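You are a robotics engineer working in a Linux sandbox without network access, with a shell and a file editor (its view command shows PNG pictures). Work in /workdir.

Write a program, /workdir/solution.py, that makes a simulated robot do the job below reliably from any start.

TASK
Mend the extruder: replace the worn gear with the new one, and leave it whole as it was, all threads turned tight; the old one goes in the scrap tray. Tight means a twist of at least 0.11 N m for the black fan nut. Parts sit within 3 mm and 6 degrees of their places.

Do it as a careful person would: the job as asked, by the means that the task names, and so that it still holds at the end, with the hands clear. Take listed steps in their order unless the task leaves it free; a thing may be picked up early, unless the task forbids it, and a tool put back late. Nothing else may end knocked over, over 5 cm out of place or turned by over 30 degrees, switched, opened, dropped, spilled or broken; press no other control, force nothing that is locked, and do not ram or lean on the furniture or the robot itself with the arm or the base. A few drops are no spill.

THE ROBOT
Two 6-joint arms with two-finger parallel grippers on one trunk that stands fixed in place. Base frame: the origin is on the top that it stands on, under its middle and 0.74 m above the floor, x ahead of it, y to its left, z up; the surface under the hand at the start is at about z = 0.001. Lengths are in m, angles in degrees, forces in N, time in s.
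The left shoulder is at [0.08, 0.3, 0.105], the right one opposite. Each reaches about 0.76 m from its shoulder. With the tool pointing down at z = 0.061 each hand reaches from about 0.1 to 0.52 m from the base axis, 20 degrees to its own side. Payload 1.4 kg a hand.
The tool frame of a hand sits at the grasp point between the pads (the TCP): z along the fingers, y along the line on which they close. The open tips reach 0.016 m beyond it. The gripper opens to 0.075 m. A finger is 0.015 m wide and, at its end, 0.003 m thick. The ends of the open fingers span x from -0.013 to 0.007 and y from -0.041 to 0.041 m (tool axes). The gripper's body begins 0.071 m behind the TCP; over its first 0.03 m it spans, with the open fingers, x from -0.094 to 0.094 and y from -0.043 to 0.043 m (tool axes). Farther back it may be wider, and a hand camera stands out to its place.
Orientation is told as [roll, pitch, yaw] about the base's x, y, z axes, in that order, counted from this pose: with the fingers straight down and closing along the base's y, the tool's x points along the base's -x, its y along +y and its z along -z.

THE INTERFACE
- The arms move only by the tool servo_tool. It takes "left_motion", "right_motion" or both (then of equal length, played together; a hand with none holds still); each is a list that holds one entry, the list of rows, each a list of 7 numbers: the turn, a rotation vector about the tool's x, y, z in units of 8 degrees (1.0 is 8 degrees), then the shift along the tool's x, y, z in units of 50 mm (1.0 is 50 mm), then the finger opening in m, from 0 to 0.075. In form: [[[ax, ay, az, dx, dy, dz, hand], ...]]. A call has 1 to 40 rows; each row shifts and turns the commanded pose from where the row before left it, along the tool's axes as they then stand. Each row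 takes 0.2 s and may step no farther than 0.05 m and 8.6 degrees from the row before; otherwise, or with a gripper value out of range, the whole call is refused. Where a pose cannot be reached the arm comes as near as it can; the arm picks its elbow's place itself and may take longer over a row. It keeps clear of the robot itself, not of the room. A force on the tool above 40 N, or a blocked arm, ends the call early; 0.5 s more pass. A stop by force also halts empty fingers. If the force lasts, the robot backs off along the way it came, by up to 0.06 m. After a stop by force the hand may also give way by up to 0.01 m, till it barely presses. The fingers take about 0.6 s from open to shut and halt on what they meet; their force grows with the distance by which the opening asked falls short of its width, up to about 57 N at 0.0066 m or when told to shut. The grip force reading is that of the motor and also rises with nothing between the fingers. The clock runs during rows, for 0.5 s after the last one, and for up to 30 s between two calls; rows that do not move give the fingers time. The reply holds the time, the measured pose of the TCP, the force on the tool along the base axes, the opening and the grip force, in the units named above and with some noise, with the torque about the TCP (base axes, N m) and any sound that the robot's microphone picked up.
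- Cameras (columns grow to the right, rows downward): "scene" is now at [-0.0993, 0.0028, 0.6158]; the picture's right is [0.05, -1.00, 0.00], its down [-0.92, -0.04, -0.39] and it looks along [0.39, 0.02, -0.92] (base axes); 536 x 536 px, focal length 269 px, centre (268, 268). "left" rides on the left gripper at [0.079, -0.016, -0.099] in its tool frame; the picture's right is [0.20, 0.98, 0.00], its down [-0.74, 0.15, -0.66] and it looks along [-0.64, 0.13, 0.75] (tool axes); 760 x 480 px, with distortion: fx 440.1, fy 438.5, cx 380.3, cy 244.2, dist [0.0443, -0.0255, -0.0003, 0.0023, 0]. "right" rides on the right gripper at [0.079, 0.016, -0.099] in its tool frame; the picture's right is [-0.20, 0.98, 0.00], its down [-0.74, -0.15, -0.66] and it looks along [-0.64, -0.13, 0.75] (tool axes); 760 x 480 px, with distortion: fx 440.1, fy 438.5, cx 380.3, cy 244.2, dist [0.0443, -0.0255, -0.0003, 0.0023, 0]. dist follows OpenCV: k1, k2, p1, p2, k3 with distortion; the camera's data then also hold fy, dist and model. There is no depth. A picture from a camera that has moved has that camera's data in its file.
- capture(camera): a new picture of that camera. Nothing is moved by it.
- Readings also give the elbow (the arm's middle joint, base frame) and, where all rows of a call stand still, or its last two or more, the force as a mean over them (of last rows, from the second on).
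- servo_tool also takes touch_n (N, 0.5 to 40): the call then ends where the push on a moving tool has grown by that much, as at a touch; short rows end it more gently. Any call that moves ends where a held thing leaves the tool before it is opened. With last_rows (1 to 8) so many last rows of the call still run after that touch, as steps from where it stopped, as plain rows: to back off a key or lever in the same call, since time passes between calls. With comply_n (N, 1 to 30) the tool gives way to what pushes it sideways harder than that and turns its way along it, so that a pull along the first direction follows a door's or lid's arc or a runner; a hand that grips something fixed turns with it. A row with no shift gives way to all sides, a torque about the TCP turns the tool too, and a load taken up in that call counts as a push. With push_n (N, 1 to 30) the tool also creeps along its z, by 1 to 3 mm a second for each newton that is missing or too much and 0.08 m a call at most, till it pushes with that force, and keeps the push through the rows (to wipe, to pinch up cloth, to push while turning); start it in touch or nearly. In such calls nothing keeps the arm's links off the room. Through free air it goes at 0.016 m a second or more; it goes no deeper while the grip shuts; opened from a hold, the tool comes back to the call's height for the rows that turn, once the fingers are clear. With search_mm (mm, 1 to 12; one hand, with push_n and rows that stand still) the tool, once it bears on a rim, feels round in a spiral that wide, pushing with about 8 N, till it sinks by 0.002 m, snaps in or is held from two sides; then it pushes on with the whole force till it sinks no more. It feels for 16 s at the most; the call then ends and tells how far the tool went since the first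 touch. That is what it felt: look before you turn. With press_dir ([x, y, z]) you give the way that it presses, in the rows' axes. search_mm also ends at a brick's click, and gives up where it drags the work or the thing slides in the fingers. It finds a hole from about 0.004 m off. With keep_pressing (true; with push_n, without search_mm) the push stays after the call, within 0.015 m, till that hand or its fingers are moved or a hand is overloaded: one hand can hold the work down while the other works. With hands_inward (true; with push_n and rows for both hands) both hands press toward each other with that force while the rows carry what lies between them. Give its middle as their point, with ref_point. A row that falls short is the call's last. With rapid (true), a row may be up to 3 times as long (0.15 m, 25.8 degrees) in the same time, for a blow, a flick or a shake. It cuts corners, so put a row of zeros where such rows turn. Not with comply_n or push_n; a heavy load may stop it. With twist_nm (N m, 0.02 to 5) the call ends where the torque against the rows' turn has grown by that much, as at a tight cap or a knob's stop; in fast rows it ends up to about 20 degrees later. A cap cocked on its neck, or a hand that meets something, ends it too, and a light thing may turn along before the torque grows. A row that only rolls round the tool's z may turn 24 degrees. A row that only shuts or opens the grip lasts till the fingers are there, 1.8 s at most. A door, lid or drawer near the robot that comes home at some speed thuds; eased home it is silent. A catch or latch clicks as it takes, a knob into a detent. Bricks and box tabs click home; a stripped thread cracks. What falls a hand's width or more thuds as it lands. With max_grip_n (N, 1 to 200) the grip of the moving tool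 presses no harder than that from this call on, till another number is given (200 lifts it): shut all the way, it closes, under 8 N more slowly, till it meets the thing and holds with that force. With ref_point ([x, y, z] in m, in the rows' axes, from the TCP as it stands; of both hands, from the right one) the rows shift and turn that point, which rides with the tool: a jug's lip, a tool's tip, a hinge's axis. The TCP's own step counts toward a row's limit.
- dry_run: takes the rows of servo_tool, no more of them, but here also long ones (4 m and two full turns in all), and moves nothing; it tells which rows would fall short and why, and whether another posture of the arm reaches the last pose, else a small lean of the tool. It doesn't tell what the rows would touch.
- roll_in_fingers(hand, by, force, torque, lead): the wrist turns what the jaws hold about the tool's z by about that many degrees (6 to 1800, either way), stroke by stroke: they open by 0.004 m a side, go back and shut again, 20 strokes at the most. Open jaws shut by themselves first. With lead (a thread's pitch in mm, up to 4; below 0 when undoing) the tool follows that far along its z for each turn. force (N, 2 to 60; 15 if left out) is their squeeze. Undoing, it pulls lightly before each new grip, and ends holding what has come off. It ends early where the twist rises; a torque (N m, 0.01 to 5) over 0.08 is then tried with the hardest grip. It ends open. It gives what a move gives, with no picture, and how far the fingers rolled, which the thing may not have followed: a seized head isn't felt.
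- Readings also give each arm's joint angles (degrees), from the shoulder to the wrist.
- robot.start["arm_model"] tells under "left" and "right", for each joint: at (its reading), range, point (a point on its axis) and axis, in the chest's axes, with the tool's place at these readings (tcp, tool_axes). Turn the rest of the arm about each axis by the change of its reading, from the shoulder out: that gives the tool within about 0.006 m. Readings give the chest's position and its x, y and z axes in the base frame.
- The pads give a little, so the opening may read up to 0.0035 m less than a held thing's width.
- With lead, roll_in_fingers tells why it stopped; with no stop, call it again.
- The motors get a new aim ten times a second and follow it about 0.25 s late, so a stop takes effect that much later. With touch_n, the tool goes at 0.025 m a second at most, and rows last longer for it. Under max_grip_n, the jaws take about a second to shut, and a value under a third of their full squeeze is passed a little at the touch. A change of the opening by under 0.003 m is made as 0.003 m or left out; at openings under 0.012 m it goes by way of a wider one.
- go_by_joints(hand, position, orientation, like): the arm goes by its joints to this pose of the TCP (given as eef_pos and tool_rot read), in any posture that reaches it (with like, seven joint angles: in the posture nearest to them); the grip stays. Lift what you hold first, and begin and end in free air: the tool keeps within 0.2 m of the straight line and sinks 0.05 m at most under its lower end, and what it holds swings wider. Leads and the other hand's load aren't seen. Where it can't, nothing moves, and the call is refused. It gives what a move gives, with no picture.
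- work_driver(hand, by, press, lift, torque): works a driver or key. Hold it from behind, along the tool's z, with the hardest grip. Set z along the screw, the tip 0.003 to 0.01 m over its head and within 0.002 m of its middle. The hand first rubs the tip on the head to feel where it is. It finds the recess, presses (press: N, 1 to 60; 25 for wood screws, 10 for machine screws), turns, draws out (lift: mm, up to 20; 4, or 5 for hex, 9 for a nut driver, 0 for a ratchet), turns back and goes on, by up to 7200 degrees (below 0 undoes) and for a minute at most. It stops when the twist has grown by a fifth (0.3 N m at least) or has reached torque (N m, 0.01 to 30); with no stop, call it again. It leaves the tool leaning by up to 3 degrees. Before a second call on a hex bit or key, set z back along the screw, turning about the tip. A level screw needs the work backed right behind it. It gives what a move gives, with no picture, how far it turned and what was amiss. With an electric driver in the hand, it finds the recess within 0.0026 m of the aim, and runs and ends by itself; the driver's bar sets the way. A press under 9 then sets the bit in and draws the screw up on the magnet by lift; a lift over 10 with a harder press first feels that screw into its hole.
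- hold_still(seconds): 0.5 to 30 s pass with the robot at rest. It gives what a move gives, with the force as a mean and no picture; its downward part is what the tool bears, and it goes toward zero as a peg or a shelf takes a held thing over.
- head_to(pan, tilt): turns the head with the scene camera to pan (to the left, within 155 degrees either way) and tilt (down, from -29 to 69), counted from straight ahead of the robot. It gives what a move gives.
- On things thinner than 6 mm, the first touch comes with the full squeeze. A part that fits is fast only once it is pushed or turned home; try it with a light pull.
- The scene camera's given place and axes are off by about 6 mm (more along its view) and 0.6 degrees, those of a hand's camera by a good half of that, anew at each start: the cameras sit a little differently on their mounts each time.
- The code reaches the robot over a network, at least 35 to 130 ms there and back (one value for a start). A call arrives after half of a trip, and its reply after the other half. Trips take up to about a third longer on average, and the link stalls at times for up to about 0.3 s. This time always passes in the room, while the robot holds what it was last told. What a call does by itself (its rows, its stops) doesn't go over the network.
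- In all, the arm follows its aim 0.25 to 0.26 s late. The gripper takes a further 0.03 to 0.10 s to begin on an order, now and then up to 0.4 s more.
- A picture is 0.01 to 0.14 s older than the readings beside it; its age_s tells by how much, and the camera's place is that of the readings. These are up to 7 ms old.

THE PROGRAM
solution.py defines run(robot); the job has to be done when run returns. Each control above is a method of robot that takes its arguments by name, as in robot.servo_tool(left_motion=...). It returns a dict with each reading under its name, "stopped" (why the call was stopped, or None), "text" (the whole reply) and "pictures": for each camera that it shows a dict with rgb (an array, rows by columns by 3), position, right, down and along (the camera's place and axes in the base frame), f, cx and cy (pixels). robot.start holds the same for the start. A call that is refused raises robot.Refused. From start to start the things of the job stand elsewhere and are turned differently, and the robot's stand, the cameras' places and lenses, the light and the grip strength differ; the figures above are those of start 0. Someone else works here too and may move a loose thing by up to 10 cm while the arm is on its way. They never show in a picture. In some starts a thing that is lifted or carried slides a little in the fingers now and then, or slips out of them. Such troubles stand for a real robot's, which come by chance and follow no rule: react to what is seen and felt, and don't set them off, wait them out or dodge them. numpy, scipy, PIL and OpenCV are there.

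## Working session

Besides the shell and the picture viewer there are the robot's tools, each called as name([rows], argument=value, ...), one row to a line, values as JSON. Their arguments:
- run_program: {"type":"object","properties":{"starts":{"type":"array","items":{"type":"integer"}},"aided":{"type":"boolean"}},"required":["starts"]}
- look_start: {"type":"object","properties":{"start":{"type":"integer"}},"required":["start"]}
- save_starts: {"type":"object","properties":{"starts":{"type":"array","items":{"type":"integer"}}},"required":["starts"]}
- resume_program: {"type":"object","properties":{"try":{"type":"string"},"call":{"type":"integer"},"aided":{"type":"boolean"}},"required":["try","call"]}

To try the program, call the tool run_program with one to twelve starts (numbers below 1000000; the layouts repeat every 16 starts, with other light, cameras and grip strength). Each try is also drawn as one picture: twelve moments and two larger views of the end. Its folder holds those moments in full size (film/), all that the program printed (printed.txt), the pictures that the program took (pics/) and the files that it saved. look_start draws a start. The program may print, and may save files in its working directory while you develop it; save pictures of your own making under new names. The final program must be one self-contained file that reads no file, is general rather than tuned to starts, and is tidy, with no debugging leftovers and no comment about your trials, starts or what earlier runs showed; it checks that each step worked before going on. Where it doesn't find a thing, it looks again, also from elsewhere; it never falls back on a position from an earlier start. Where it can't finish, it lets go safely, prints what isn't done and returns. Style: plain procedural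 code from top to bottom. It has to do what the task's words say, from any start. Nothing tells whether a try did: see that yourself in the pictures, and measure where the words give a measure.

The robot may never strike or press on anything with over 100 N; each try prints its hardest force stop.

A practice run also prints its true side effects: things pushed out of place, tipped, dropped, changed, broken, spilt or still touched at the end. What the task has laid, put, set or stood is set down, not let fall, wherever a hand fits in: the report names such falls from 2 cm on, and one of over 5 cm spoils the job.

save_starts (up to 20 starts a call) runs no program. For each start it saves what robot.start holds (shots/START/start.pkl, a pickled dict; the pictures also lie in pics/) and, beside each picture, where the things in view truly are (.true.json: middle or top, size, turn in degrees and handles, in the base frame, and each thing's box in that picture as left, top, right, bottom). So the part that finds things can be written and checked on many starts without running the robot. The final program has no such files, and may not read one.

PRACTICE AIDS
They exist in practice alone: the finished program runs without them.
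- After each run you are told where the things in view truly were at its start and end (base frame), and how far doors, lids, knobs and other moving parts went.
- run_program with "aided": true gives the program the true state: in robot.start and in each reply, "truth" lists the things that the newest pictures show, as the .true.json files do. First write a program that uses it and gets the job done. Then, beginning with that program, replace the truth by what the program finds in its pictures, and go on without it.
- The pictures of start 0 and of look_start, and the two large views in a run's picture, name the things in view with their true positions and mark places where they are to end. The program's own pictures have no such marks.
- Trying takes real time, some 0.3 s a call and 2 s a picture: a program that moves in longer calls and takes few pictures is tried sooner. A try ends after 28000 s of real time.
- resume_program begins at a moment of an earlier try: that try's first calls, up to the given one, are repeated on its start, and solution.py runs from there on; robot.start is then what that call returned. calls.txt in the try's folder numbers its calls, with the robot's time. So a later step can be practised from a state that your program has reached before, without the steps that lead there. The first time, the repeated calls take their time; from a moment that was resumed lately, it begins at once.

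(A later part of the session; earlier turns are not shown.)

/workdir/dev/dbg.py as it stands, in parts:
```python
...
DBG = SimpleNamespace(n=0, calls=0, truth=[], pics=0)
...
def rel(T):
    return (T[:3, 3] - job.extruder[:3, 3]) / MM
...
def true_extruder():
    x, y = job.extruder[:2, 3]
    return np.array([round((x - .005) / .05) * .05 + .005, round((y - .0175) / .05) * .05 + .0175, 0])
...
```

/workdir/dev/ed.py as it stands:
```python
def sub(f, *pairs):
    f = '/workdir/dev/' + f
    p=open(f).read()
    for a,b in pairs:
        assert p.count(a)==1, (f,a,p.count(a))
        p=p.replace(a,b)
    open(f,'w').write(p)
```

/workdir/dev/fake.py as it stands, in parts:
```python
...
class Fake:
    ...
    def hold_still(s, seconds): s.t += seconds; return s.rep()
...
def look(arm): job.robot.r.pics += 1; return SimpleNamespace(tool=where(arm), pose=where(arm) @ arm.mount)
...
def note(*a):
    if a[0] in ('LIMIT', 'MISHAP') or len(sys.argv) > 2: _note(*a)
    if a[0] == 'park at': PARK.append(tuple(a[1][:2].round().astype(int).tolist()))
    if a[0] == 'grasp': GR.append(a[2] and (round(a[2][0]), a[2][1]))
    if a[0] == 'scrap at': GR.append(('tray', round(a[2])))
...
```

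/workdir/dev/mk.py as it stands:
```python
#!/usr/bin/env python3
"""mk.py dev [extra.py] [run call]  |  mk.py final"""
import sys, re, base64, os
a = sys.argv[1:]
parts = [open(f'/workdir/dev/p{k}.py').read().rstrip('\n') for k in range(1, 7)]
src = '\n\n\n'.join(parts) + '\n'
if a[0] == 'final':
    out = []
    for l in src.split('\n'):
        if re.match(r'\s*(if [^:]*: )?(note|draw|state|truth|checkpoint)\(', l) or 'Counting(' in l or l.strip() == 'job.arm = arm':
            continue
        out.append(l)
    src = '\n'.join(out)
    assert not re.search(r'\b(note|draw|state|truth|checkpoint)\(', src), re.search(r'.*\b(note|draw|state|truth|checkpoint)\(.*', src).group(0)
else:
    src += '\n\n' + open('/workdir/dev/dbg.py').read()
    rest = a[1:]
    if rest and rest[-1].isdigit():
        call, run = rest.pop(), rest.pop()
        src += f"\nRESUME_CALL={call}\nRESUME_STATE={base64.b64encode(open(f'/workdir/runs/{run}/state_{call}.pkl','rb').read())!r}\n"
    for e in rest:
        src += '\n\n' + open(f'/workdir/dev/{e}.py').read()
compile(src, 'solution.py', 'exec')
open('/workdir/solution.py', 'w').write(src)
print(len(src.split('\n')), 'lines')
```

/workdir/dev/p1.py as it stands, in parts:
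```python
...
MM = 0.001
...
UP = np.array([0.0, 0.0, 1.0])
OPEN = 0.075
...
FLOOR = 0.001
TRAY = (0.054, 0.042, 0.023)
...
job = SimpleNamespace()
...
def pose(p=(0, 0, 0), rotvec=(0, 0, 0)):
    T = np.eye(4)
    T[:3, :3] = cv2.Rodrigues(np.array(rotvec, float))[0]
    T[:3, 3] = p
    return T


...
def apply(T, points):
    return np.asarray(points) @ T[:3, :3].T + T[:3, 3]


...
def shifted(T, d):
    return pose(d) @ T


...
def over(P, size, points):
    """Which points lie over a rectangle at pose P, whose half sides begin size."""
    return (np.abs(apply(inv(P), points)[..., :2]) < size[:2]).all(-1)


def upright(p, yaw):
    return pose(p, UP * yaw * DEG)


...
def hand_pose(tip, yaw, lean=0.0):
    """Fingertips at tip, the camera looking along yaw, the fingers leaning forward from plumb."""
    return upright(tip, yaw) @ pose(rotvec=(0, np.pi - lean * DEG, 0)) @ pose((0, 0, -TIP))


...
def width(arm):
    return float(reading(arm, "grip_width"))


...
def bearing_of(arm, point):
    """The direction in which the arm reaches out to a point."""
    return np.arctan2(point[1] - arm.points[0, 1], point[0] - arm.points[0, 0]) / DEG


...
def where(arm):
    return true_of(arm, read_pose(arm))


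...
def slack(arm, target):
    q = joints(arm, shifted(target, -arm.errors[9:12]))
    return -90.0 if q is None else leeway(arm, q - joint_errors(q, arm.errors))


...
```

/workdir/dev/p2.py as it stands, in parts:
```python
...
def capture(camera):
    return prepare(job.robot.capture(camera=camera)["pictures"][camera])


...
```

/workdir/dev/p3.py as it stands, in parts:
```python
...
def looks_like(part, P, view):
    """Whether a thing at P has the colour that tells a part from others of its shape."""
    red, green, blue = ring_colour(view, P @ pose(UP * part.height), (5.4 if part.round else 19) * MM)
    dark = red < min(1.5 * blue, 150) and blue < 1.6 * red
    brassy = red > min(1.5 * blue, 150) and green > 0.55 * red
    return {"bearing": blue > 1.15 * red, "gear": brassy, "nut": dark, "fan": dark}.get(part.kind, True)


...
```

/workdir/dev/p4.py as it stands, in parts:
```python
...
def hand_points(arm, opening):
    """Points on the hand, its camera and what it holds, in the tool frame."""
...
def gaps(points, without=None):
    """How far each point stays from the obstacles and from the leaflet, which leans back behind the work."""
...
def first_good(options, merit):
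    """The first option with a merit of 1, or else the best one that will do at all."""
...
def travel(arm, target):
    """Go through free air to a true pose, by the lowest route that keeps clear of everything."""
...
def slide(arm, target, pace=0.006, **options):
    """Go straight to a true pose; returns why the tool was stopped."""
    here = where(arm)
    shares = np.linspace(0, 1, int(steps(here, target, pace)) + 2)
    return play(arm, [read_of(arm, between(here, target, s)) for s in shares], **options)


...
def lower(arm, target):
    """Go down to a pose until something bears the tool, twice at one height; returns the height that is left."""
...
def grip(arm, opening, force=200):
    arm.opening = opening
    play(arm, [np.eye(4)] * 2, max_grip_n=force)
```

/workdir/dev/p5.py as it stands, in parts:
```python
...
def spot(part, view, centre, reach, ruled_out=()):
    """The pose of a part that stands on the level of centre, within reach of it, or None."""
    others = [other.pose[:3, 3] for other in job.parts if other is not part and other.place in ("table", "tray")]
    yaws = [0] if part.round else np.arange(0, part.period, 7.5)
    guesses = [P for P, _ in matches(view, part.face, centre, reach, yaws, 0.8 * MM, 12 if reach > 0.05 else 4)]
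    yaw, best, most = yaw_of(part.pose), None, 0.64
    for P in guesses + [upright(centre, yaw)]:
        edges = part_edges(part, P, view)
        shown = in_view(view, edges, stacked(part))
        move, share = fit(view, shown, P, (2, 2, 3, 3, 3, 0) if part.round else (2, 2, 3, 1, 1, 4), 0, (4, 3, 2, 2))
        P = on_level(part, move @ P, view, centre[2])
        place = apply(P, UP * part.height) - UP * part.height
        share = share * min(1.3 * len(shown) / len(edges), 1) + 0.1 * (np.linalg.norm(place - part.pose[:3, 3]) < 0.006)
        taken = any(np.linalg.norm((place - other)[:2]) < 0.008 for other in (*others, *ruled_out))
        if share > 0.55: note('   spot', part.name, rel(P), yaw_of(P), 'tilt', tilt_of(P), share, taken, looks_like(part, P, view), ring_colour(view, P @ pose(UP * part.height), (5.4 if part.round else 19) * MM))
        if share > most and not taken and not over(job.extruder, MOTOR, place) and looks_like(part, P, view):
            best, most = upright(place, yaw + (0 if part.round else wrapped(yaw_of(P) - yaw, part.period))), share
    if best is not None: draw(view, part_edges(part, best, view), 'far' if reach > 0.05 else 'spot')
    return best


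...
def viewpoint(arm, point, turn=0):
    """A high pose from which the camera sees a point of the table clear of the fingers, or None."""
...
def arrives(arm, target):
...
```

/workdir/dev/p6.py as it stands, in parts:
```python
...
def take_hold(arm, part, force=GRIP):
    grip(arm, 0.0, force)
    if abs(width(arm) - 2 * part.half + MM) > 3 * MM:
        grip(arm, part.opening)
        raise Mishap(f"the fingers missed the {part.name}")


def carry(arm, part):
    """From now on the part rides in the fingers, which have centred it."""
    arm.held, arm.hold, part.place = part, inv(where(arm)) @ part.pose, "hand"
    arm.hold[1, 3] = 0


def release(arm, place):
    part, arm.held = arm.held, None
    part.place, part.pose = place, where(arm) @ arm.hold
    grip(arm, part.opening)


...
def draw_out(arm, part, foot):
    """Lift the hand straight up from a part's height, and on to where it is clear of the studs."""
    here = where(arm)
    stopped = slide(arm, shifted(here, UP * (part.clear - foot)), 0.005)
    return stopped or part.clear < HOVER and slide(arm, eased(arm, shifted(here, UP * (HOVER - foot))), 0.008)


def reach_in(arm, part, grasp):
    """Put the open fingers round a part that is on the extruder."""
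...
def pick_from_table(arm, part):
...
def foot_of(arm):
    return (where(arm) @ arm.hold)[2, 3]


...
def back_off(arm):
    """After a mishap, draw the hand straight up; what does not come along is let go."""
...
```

```bash
cd /workdir/dev; cat > e13.py <<'EOF'
_bring = bring
def true_of_part(part):
    c = [t for t in DBG.truth if 'centre' in t and part.name.split()[-1] in t['name'].split()[-1:] and (part.kind != 'gear' or part.name == t['name'])]
    c.sort(key=lambda t: np.linalg.norm(np.array(t['centre']) - true_extruder() - rel(part.pose) * MM))
    return c[0] if c else None
def trials(arm, part):
    worn = job.parts[1]
    for bite, force in ((5, 30), (2.5, 30), (5, 12), (5, 30), (6.5, 30), (2.5, 30)):
        try:
            part.bite = bite * MM
            reach_in(arm, part, part.grasp); take_hold(arm, part, force); carry(arm, part)
            z = foot_of(arm)
            slide(arm, shifted(where(arm), UP * 0.009), 0.005)
            job.reply = job.robot.hold_still(seconds=0.5); look(arm)
            t, b = true_of_part(worn), true_of_part(part)
            note('TRIAL', bite, force, 'gear', t and t['centre'][2], 'bearing', b and b['centre'][2], width(arm))
            lower(arm, shifted(where(arm), UP * (z - 0.001 - foot_of(arm))))
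            release(arm, 'seat'); draw_out(arm, part, part.pose[2, 3])
        except Mishap as m:
            note('MISHAP', str(m)); back_off(arm)
    part.bite = 5 * MM
def drops(arm):
    rng = np.random.default_rng(int(abs(job.extruder[0, 3]) * 1e6))
    for part in [job.parts[k] for k in rng.permutation(8)]:
        try:
            pick_from_table(arm, part)
            places = job.bare[(gaps(job.bare[:, :3]) > 0.035) & (job.bare[:, 3] > 0.02) & ~over(job.tray, TRAY, job.bare[:, :3]), :3]
            d = np.linalg.norm((places - arm.points[0])[:, :2], axis=1)
            places = places[(d > 0.27) & (d < 0.42) & (np.linalg.norm(places - job.extruder[:3, 3], axis=1) < 0.22)]
            lean = rng.uniform(40, 95)
            T = first_good((hand_pose(p + UP * 0.125, bearing_of(arm, p), lean) for p in rng.permutation(places)), lambda T: min(slack(arm, T) / 4, gaps(apply(T, hand_points(arm, OPEN))).min() / 0.02))
            travel(arm, T)
            release(arm, 'table'); job.reply = job.robot.hold_still(seconds=2)
            part.pose = upright([*part.pose[:2, 3], FLOOR], 0)
            grip(arm, OPEN); capture('scene')
            for turn in (0, 60, -60):
                t = true_of_part(part)
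                if t: part.pose[:2, 3] = (np.array(t['centre']) - true_extruder() + job.extruder[:3, 3])[:2]
                T = viewpoint(arm, part.pose[:3, 3] + np.r_[rng.uniform(-.04, .04, 2) * (turn != -60), 0], turn)
                if T is not None and arrives(arm, T):
                    look(arm); t = true_of_part(part)
                    note('DROP', part.name, round(lean), t and ((np.array(t['centre']) - true_extruder()) / MM).round(1).tolist(), t and t['yaw'], t and t['tilt'])
            p = part.pose[:3, 3]
            T = hand_pose(p + UP * 0.05, bearing_of(arm, p), 10)
            if t and arrives(arm, T):
                look(arm); note('DROP', part.name, 'close', ((np.array(t['centre']) - true_extruder()) / MM).round(1).tolist(), t['yaw'], t['tilt'])
        except (Mishap, Trouble, TypeError) as m:
            note('MISHAP', str(m)); back_off(arm)
            if arm.held: release(arm, 'lost')
def bring(arm, part, goal):
    if part.kind == 'bearing' and goal == 'table': trials(arm, part)
    if goal == 'tray':
        _bring(arm, part, 'table'); drops(arm); raise SystemExit
    _bring(arm, part, goal)
_run = run
def run(robot):
    try: _run(robot)
    except SystemExit: pass
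def print(*a, **k):
    if 'file' in k: __builtins__['print'](*a, **k) if isinstance(__builtins__, dict) else __builtins__.print(*a, **k)
EOF
cat > _e.py <<'EOF'
from ed import sub
sub('p3.py', ('''    dark = red < min(1.5 * blue, 150) and blue < 1.6 * red
    brassy = red > min(1.5 * blue, 150) and green > 0.55 * red
''', '''    dark = red < min(1.8 * blue, 150) and blue < 1.6 * red
    brassy = red > min(1.4 * blue, 150) and red > blue and green > 0.55 * red
'''))
sub('p5.py', ('''        share = share * min(1.3 * len(shown) / len(edges), 1) + 0.1 * (np.linalg.norm(place - part.pose[:3, 3]) < 0.006)
        taken = any(np.linalg.norm((place - other)[:2]) < 0.008 for other in (*others, *ruled_out))
''', '''        expected = part.place != "lost" and np.linalg.norm(place - part.pose[:3, 3]) < 0.006
        share = share * min(1.3 * len(shown) / len(edges), 1) + 0.22 * expected
        taken = sum(np.linalg.norm((place - other)[:2]) < 0.008 for other in (*others, *others, *ruled_out)) > 1
'''), ('''and looks_like(part, P, view):
            best''', '''and (expected or looks_like(part, P, view)):
            best'''))
EOF
python3 _e.py; python3 mk.py dev e13
```

```text
1704 lines
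```

run_program(starts=[39,46,36,19,21,24,23,25], aided=true)

```text
start 39: the program ran to its end; ended at 1082 s after 667 calls; force stops 0; side effects: ex worn was dropped, not set down; picture: runs/014_start39/film.png
truly, at the start (base frame, m): new gear middle [0.142, 0.067, 0.007], turned -25.0 degrees; extruder cover middle [0.305, 0.167, 0.082], turned -90.0 degrees; heat sink middle [0.305, 0.168, 0.091], turned -90.0 degrees; cooling fan middle [0.305, 0.168, 0.102], turned -90.0 degrees; fan guard middle [0.305, 0.168, 0.11], turned -90.0 degrees; black fan nut middle [0.321, 0.151, 0.119], turned -90.0 degrees; black fan nut middle [0.289, 0.184, 0.119], turned -90.0 degrees; scrap tray top [0.211, -0.078, 0.006], turned 84.0 degrees; stepper driver middle [0.37, -0.192, 0.014], turned -90.0 degrees; stepper driver middle [0.43, -0.192, 0.014], turned -90.0 degrees; plug-in relay middle [0.305, -0.193, 0.017], turned -90.0 degrees; stepper driver middle [0.37, -0.137, 0.014], turned -90.0 degrees; stepper driver middle [0.43, -0.137, 0.014], turned -90.0 degrees; plug-in relay middle [0.305, -0.138, 0.017], turned -90.0 degrees; processor module middle [0.22, -0.277, 0.009], turned -90.0 degrees; leaflet middle [0.619, -0.352, 0.133], turned -90.0 degrees
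truly, at the end (base frame, m): new gear middle [0.162, 0.06, 0.008], turned -31.0 degrees; shaft bearing middle [0.271, 0.01, 0.006], turned -75.0 degrees; extruder cover middle [0.406, 0.295, 0.023], turned -91.0 degrees; heat sink middle [0.465, 0.348, 0.008], turned 132.0 degrees; cooling fan middle [0.353, -0.079, 0.007], turned -142.0 degrees; fan guard middle [0.222, 0.042, 0.005], turned -147.0 degrees; black fan nut middle [0.168, 0.042, 0.006], turned -168.0 degrees; black fan nut middle [0.358, 0.286, 0.008], turned -28.0 degrees; worn gear middle [0.492, 0.315, 0.008], turned -91.0 degrees; scrap tray top [0.211, -0.078, 0.006], turned 84.0 degrees; yellow fuse middle [0.28, -0.528, 0.017], turned -90.0 degrees; terminal block middle [0.335, -0.527, 0.018], turned -90.0 degrees; terminal block middle [0.387, -0.527, 0.018], turned -90.0 degrees; leaflet middle [0.596, 0.176, 0.133], turned -92.0 degrees; menu knob middle [0.22, -0.442, 0.01], turned -90.0 degrees; terminal block middle [0.439, -0.527, 0.018], turned -90.0 degrees

start 46: the program ran to its end; ended at 1135 s after 680 calls; force stops 0; side effects: ex worn was dropped, not set down; picture: runs/014_start46/film.png
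truly, at the start (base frame, m): new gear middle [0.451, 0.111, 0.009], turned 78.0 degrees; extruder cover middle [0.305, 0.067, 0.082], turned -90.0 degrees; cooling fan middle [0.305, 0.068, 0.102], turned -90.0 degrees; fan guard middle [0.305, 0.068, 0.11], turned -90.0 degrees; black fan nut middle [0.289, 0.084, 0.119], turned -90.0 degrees; scrap tray top [0.291, -0.081, 0.006], turned 135.0 degrees; stepper driver middle [0.37, -0.292, 0.014], turned -90.0 degrees; stepper driver middle [0.43, -0.292, 0.014], turned -90.0 degrees; stepper driver middle [0.37, -0.237, 0.014], turned -90.0 degrees; stepper driver middle [0.43, -0.237, 0.014], turned -90.0 degrees; plug-in relay middle [0.305, -0.293, 0.017], turned -90.0 degrees; plug-in relay middle [0.305, -0.238, 0.017], turned -90.0 degrees; processor module middle [0.22, -0.377, 0.009], turned -90.0 degrees; leaflet middle [0.619, -0.452, 0.133], turned -90.0 degrees; scrap tray middle [0.291, -0.081, 0.013], turned 135.0 degrees; menu knob middle [0.22, -0.542, 0.01], turned -90.0 degrees
truly, at the end (base frame, m): extruder cover middle [0.399, 0.258, 0.006], turned -100.0 degrees; heat sink middle [0.445, 0.218, 0.016], turned -103.0 degrees; cooling fan middle [0.245, 0.009, 0.012], turned 21.0 degrees; fan guard middle [0.412, 0.149, 0.005], turned 144.0 degrees; black fan nut middle [0.133, -0.011, 0.006], turned 165.0 degrees; worn gear middle [0.164, -0.131, 0.008], turned -166.0 degrees; scrap tray top [0.291, -0.081, 0.006], turned 135.0 degrees; yellow fuse middle [0.28, -0.628, 0.017], turned -90.0 degrees; red fuse middle [0.235, -0.628, 0.017], turned -90.0 degrees; terminal block middle [0.335, -0.627, 0.018], turned -90.0 degrees; display module middle [0.22, -0.467, 0.01], turned -90.0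 degrees; terminal block middle [0.387, -0.627, 0.018], turned -90.0 degrees; terminal block middle [0.439, -0.627, 0.018], turned -90.0 degrees; processor module middle [0.22, -0.377, 0.009], turned -90.0 degrees; plug-in relay middle [0.305, -0.293, 0.017], turned -90.0 degrees; leaflet middle [0.589, 0.009, 0.133], turned -89.0 degrees

start 36: the program ran to its end; ended at 1102 s after 705 calls; force stops 0; side effects: ex worn was dropped, not set down; picture: runs/014_start36/film.png
truly, at the start (base frame, m): new gear middle [0.239, -0.055, 0.009], turned -92.0 degrees; extruder cover middle [0.305, -0.033, 0.082], turned -90.0 degrees; heat sink middle [0.305, -0.032, 0.091], turned -90.0 degrees; cooling fan middle [0.305, -0.032, 0.102], turned -90.0 degrees; fan guard middle [0.305, -0.032, 0.11], turned -90.0 degrees; black fan nut middle [0.321, -0.049, 0.119], turned -90.0 degrees; black fan nut middle [0.289, -0.016, 0.119], turned -90.0 degrees; scrap tray top [0.349, -0.234, 0.006], turned 90.0 degrees; stepper driver middle [0.37, -0.337, 0.014], turned -90.0 degrees; stepper driver middle [0.43, -0.337, 0.014], turned -90.0 degrees; scrap tray middle [0.349, -0.234, 0.013], turned 90.0 degrees; plug-in relay middle [0.305, -0.338, 0.017], turned -90.0 degrees; stepper driver middle [0.37, -0.392, 0.014], turned -90.0 degrees; stepper driver middle [0.43, -0.392, 0.014], turned -90.0 degrees; plug-in relay middle [0.305, -0.393, 0.017], turned -90.0 degrees; processor module middle [0.22, -0.477, 0.009], turned -90.0 degrees
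truly, at the end (base frame, m): new gear middle [0.241, 0.113, 0.009], turned 3.0 degrees; shaft bearing middle [0.266, 0.1, 0.006], turned -79.0 degrees; heat sink middle [0.168, 0.152, 0.007], turned -10.0 degrees; cooling fan middle [0.251, 0.145, 0.007], turned -21.0 degrees; fan guard middle [0.16, 0.099, 0.003], turned -5.0 degrees; black fan nut middle [0.195, 0.036, 0.008], turned 45.0 degrees; folded teal t-shirt middle [0.215, 0.509, 0.031], turned -89.0 degrees; folded teal t-shirt middle [0.218, 0.513, 0.01], turned -91.0 degrees; leaflet middle [0.596, -0.036, 0.133], turned -85.0 degrees; plug-in relay middle [0.305, -0.338, 0.017], turned -90.0 degrees; stepper driver middle [0.37, -0.337, 0.014], turned -90.0 degrees

start 19: the program ran to its end; ended at 1102 s after 706 calls; force stops 0; side effects: ex worn was dropped, not set down; picture: runs/014_start19/film.png
truly, at the start (base frame, m): new gear middle [0.174, -0.02, 0.007], turned -177.0 degrees; extruder cover middle [0.305, 0.017, 0.082], turned -90.0 degrees; heat sink middle [0.305, 0.018, 0.091], turned -90.0 degrees; cooling fan middle [0.305, 0.018, 0.102], turned -90.0 degrees; fan guard middle [0.305, 0.018, 0.11], turned -90.0 degrees; black fan nut middle [0.321, 0.001, 0.119], turned -90.0 degrees; black fan nut middle [0.289, 0.034, 0.119], turned -90.0 degrees; scrap tray top [0.282, -0.174, 0.006], turned 96.0 degrees; stepper driver middle [0.37, -0.287, 0.014], turned -90.0 degrees; stepper driver middle [0.43, -0.287, 0.014], turned -90.0 degrees; stepper driver middle [0.37, -0.342, 0.014], turned -90.0 degrees; stepper driver middle [0.43, -0.342, 0.014], turned -90.0 degrees; plug-in relay middle [0.305, -0.288, 0.017], turned -90.0 degrees; plug-in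 relay middle [0.305, -0.343, 0.017], turned -90.0 degrees; scrap tray middle [0.282, -0.174, 0.013], turned 96.0 degrees; leaflet middle [0.619, -0.502, 0.133], turned -90.0 degrees
truly, at the end (base frame, m): new gear middle [0.102, 0.088, 0.007], turned 172.0 degrees; extruder cover middle [0.263, 0.25, 0.006], turned -144.0 degrees; heat sink middle [0.166, -0.154, 0.007], turned -167.0 degrees; cooling fan middle [0.41, 0.128, 0.007], turned -115.0 degrees; fan guard middle [0.476, 0.108, 0.005], turned -92.0 degrees; black fan nut middle [0.326, 0.149, 0.008], turned -115.0 degrees; worn gear middle [0.221, 0.063, 0.01], turned -145.0 degrees; scrap tray top [0.282, -0.174, 0.006], turned 96.0 degrees; menu knob middle [0.22, -0.592, 0.01], turned -90.0 degrees; yellow fuse middle [0.28, -0.678, 0.017], turned -90.0 degrees; red fuse middle [0.235, -0.678, 0.017], turned -90.0 degrees; terminal block middle [0.335, -0.677, 0.018], turned -90.0 degrees; processor module middle [0.22, -0.427, 0.009], turned -90.0 degrees; terminal block middle [0.387, -0.677, 0.018], turned -90.0 degrees; scrap tray middle [0.282, -0.174, 0.013], turned 96.0 degrees; terminal block middle [0.439, -0.677, 0.018], turned -90.0 degrees

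start 21: the program ran to its end; ended at 1121 s after 689 calls; force stops 0; side effects: ex worn was dropped, not set down; picture: runs/014_start21/film.png
truly, at the start (base frame, m): new gear middle [0.2, -0.077, 0.009], turned -43.0 degrees; extruder cover middle [0.255, 0.017, 0.082], turned -90.0 degrees; heat sink middle [0.255, 0.018, 0.091], turned -90.0 degrees; cooling fan middle [0.255, 0.018, 0.102], turned -90.0 degrees; fan guard middle [0.255, 0.018, 0.11], turned -90.0 degrees; black fan nut middle [0.271, 0.001, 0.119], turned -90.0 degrees; black fan nut middle [0.239, 0.034, 0.119], turned -90.0 degrees; scrap tray top [0.318, -0.103, 0.006], turned 55.0 degrees; stepper driver middle [0.38, -0.287, 0.014], turned -90.0 degrees; stepper driver middle [0.38, -0.342, 0.014], turned -90.0 degrees; stepper driver middle [0.32, -0.287, 0.014], turned -90.0 degrees; stepper driver middle [0.32, -0.342, 0.014], turned -90.0 degrees; plug-in relay middle [0.255, -0.288, 0.017], turned -90.0 degrees; plug-in relay middle [0.255, -0.343, 0.017], turned -90.0 degrees; leaflet middle [0.549, 0.142, 0.133], turned -86.0 degrees; scrap tray middle [0.318, -0.103, 0.013], turned 55.0 degrees
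truly, at the end (base frame, m): new gear middle [0.2, -0.077, 0.009], turned -43.0 degrees; extruder cover middle [0.414, 0.038, 0.01], turned -128.0 degrees; heat sink middle [0.362, 0.068, 0.008], turned -128.0 degrees; cooling fan middle [0.169, -0.073, 0.007], turned -167.0 degrees; fan guard middle [0.411, 0.001, 0.005], turned -93.0 degrees; black fan nut middle [0.318, 0.146, 0.008], turned -99.0 degrees; worn gear middle [0.333, 0.13, 0.009], turned 157.0 degrees; scrap tray middle [0.318, -0.103, 0.013], turned 55.0 degrees; terminal block middle [0.285, -0.677, 0.018], turned -90.0 degrees; menu knob middle [0.17, -0.592, 0.01], turned -90.0 degrees; yellow fuse middle [0.23, -0.678, 0.017], turned -90.0 degrees; terminal block middle [0.337, -0.677, 0.018], turned -90.0 degrees; plug-in relay middle [0.255, -0.288, 0.017], turned -90.0 degrees; red fuse middle [0.185, -0.678, 0.017], turned -90.0 degrees; terminal block middle [0.389, -0.677, 0.018], turned -90.0 degrees; stepper driver middle [0.32, -0.287, 0.014], turned -90.0 degrees

start 24: the program ran to its end; ended at 1105 s after 677 calls; force stops 0; side effects: ex worn was dropped, not set down; picture: runs/014_start24/film.png
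truly, at the start (base frame, m): new gear middle [0.17, 0.049, 0.009], turned -6.0 degrees; heat sink middle [0.255, 0.068, 0.091], turned -90.0 degrees; cooling fan middle [0.255, 0.068, 0.102], turned -90.0 degrees; fan guard middle [0.255, 0.068, 0.11], turned -90.0 degrees; black fan nut middle [0.271, 0.051, 0.119], turned -90.0 degrees; black fan nut middle [0.239, 0.084, 0.119], turned -90.0 degrees; scrap tray top [0.236, -0.111, 0.006], turned 172.0 degrees; stepper driver middle [0.38, -0.292, 0.014], turned -90.0 degrees; stepper driver middle [0.38, -0.237, 0.014], turned -90.0 degrees; stepper driver middle [0.32, -0.292, 0.014], turned -90.0 degrees; stepper driver middle [0.32, -0.237, 0.014], turned -90.0 degrees; plug-in relay middle [0.255, -0.293, 0.017], turned -90.0 degrees; plug-in relay middle [0.255, -0.238, 0.017], turned -90.0 degrees; leaflet middle [0.569, -0.452, 0.133], turned -90.0 degrees; leaflet middle [0.551, 0.07, 0.133], turned -93.0 degrees; scrap tray middle [0.236, -0.111, 0.013], turned 172.0 degrees
truly, at the end (base frame, m): new gear middle [0.355, 0.195, 0.01], turned 86.0 degrees; shaft bearing middle [0.353, 0.139, 0.006], turned 19.0 degrees; extruder cover middle [0.432, 0.225, 0.014], turned 134.0 degrees; heat sink middle [0.397, 0.138, 0.008], turned -165.0 degrees; cooling fan middle [0.151, 0.027, 0.007], turned -71.0 degrees; fan guard middle [0.434, 0.124, 0.011], turned -96.0 degrees; worn gear middle [0.306, 0.294, 0.01], turned -103.0 degrees; scrap tray top [0.236, -0.111, 0.006], turned 172.0 degrees; terminal block middle [0.285, -0.627, 0.018], turned -90.0 degrees; yellow fuse middle [0.23, -0.628, 0.017], turned -90.0 degrees; terminal block middle [0.337, -0.627, 0.018], turned -90.0 degrees; red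 fuse middle [0.185, -0.628, 0.017], turned -90.0 degrees; terminal block middle [0.389, -0.627, 0.018], turned -90.0 degrees; processor module middle [0.17, -0.377, 0.009], turned -90.0 degrees; plug-in relay middle [0.255, -0.293, 0.017], turned -90.0 degrees; stepper driver middle [0.32, -0.292, 0.014], turned -90.0 degrees

start 23: the program ran to its end; ended at 1100 s after 674 calls; force stops 0; side effects: ex worn was dropped, not set down; picture: runs/014_start23/film.png
truly, at the start (base frame, m): new gear middle [0.142, 0.067, 0.007], turned -25.0 degrees; extruder cover middle [0.305, 0.167, 0.082], turned -90.0 degrees; heat sink middle [0.305, 0.168, 0.091], turned -90.0 degrees; cooling fan middle [0.305, 0.168, 0.102], turned -90.0 degrees; fan guard middle [0.305, 0.168, 0.11], turned -90.0 degrees; black fan nut middle [0.321, 0.151, 0.119], turned -90.0 degrees; black fan nut middle [0.289, 0.184, 0.119], turned -90.0 degrees; scrap tray top [0.211, -0.078, 0.006], turned 84.0 degrees; stepper driver middle [0.37, -0.192, 0.014], turned -90.0 degrees; stepper driver middle [0.43, -0.192, 0.014], turned -90.0 degrees; plug-in relay middle [0.305, -0.193, 0.017], turned -90.0 degrees; stepper driver middle [0.43, -0.137, 0.014], turned -90.0 degrees; plug-in relay middle [0.305, -0.138, 0.017], turned -90.0 degrees; processor module middle [0.22, -0.277, 0.009], turned -90.0 degrees; leaflet middle [0.619, -0.352, 0.133], turned -90.0 degrees; display module middle [0.22, -0.367, 0.01], turned -90.0 degrees
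truly, at the end (base frame, m): new gear middle [0.267, 0.027, 0.009], turned 3.0 degrees; shaft bearing middle [0.22, 0.093, 0.006], turned 151.0 degrees; fan guard middle [0.394, -0.077, 0.005], turned 170.0 degrees; black fan nut middle [0.17, 0.005, 0.008], turned 160.0 degrees; worn gear middle [0.234, -0.014, 0.01], turned 36.0 degrees; scrap tray top [0.211, -0.078, 0.006], turned 84.0 degrees; yellow fuse middle [0.28, -0.528, 0.017], turned -90.0 degrees; terminal block middle [0.335, -0.527, 0.018], turned -90.0 degrees; scrap tray middle [0.211, -0.078, 0.013], turned 84.0 degrees; terminal block middle [0.387, -0.527, 0.018], turned -90.0 degrees; menu knob middle [0.22, -0.442, 0.01], turned -90.0 degrees; terminal block middle [0.439, -0.527, 0.018], turned -90.0 degrees; display module middle [0.22, -0.367, 0.01], turned -90.0 degrees; plug-in relay middle [0.305, -0.138, 0.017], turned -90.0 degrees; stepper driver middle [0.37, -0.137, 0.014], turned -90.0 degrees; plug-in relay middle [0.305, -0.193, 0.017], turned -90.0 degrees

start 25: the program ran to its end; ended at 1178 s after 690 calls; force stops 0; side effects: ex worn was dropped, not set down; picture: runs/014_start25/film.png
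truly, at the start (base frame, m): new gear middle [0.192, -0.142, 0.009], turned 132.0 degrees; extruder cover middle [0.305, -0.033, 0.082], turned -90.0 degrees; heat sink middle [0.305, -0.032, 0.091], turned -90.0 degrees; cooling fan middle [0.305, -0.032, 0.102], turned -90.0 degrees; fan guard middle [0.305, -0.032, 0.11], turned -90.0 degrees; black fan nut middle [0.321, -0.049, 0.119], turned -90.0 degrees; black fan nut middle [0.289, -0.016, 0.119], turned -90.0 degrees; scrap tray top [0.293, -0.233, 0.006], turned 121.0 degrees; stepper driver middle [0.37, -0.337, 0.014], turned -90.0 degrees; stepper driver middle [0.43, -0.337, 0.014], turned -90.0 degrees; plug-in relay middle [0.305, -0.338, 0.017], turned -90.0 degrees; stepper driver middle [0.37, -0.392, 0.014], turned -90.0 degrees; stepper driver middle [0.43, -0.392, 0.014], turned -90.0 degrees; plug-in relay middle [0.305, -0.393, 0.017], turned -90.0 degrees; scrap tray middle [0.293, -0.233, 0.013], turned 121.0 degrees; processor module middle [0.22, -0.477, 0.009], turned -90.0 degrees
truly, at the end (base frame, m): new gear middle [0.169, -0.177, 0.008], turned -164.0 degrees; extruder cover middle [0.456, -0.28, 0.006], turned 95.0 degrees; heat sink middle [0.129, 0.069, 0.009], turned 10.0 degrees; cooling fan middle [0.168, 0.074, 0.014], turned 1.0 degrees; fan guard middle [0.438, -0.17, 0.005], turned -71.0 degrees; black fan nut middle [0.213, -0.028, 0.008], turned -54.0 degrees; black fan nut middle [0.346, -0.166, 0.008], turned -83.0 degrees; worn gear middle [0.048, 0.125, 0.008], turned -11.0 degrees; scrap tray top [0.293, -0.233, 0.006], turned 121.0 degrees; scrap tray middle [0.293, -0.233, 0.013], turned 121.0 degrees; leaflet middle [0.595, -0.082, 0.133], turned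 -90.0 degrees; stepper driver middle [0.43, -0.337, 0.014], turned -90.0 degrees; folded teal t-shirt middle [0.215, 0.509, 0.031], turned -89.0 degrees; stepper driver middle [0.37, -0.337, 0.014], turned -90.0 degrees; folded teal t-shirt middle [0.218, 0.513, 0.01], turned -91.0 degrees; plug-in relay middle [0.305, -0.338, 0.017], turned -90.0 degrees
```

```bash
cd /workdir; ls; ls dev runs; wc -l dev/p*.py
```

```text
dev
pics
runs
shots
solution.py
start0
dev:
_e.py
_t.py
ba1.py
ba7.pkl
build.py
core.py
dbg.py
e1.py
e10.py
e11.py
e13.py
e2.py
e3.py
e4.py
e5.py
e6.py
e7.py
e8.py
e9.py
ed.py
fake.py
fing.pkl
fing.py
fing2.py
fing3.py
fing4.py
fit_0000_001_sight.jpg
fit_0000_002_thr.jpg
fit_0000_003_sight.jpg
fit_0000_004_thr.jpg
fit_0000_005_sight.jpg
fit_0000_006_thr.jpg
fit_0000_007_sight.jpg
fit_0000_008_thr.jpg
fit_0000_009_sight.jpg
fit_0000_010_thr.jpg
fit_0000_011_sight.jpg
fit_0000_012_thr.jpg
fit_0000_013_sight.jpg
fit_0000_014_thr.jpg
fit_0000_015_sight.jpg
fit_0000_016_thr.jpg
fit_0000_017_sight.jpg
fit_0000_018_thr.jpg
fit_0000_019_sight.jpg
fit_0000_020_thr.jpg
fit_0000_021_sight.jpg
fit_0000_022_thr.jpg
fit_0000_023_sight.jpg
fit_0000_024_thr.jpg
fit_0000_025_sight.jpg
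fit_0000_026_thr.jpg
fit_0000_027_sight.jpg
fit_0000_028_thr.jpg
fit_0000_029_sight.jpg
fit_0000_030_thr.jpg
fit_0000_031_sight.jpg
fit_0000_032_thr.jpg
fit_0000_033_sight.jpg
fit_0000_034_thr.jpg
fit_0000_035_sight.jpg
fit_0000_036_thr.jpg
fit_0000_037_sight.jpg
fit_0000_038_thr.jpg
fit_0000_039_sight.jpg
fit_0000_040_thr.jpg
fit_0000_041_sight.jpg
fit_0000_042_thr.jpg
fit_0000_043_sight.jpg
fit_0000_044_thr.jpg
fit_0000_045_sight.jpg
fit_0000_046_thr.jpg
fit_0000_047_sight.jpg
fit_0000_048_thr.jpg
fit_0000_049_sight.jpg
fit_0000_050_thr.jpg
fit_0000_051_sight.jpg
fit_0000_052_thr.jpg
fit_0000_053_sight.jpg
fit_0000_054_thr.jpg
fit_0000_055_sight.jpg
fit_0000_056_thr.jpg
fit_0000_057_sight.jpg
fit_0000_058_thr.jpg
fit_0000_059_sight.jpg
fit_0000_060_thr.jpg
fit_0000_061_sight.jpg
fit_0000_062_thr.jpg
fit_0000_063_sight.jpg
fit_0000_064_thr.jpg
fit_0000_065_sight.jpg
fit_0000_066_sight.jpg
fit_0000_067_thr.jpg
fit_0000_068_sight.jpg
fit_0000_069_thr.jpg
fit_0000_070_sight.jpg
fit_0000_071_thr.jpg
kfit.py
kfit2.py
kin.py
lay.py
lib0.py
mk.py
mont.py
off.py
p1.py
p2.py
p3.py
p4.py
p5.py
p6.py
t1.py
t10.py
t11.py
t12.py
t2.py
t3.py
t4.py
t5.py
t6.py
t7.py
t8.py
t9.py
vis0.py

runs:
002_start0
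003_start0
004_start7
005_start7
006_start7
007_start7
008_start3
009_start6
010_start4
010_start7
011_start20
011_start25
011_start35
011_start4
011_start40
011_start7
012_start16
012_start17
012_start18
012_start19
012_start20
012_start21
012_start22
012_start23
012_start24
012_start25
012_start27
012_start29
013_start32
013_start33
013_start34
013_start36
013_start38
013_start39
013_start41
013_start45
013_start46
013_start47
013_start51
013_start56
014_start19
014_start21
014_start23
014_start24
014_start25
014_start36
014_start39
014_start46
  258 dev/p1.py
  235 dev/p2.py
  156 dev/p3.py
  178 dev/p4.py
  288 dev/p5.py
  457 dev/p6.py
 1572 total
```

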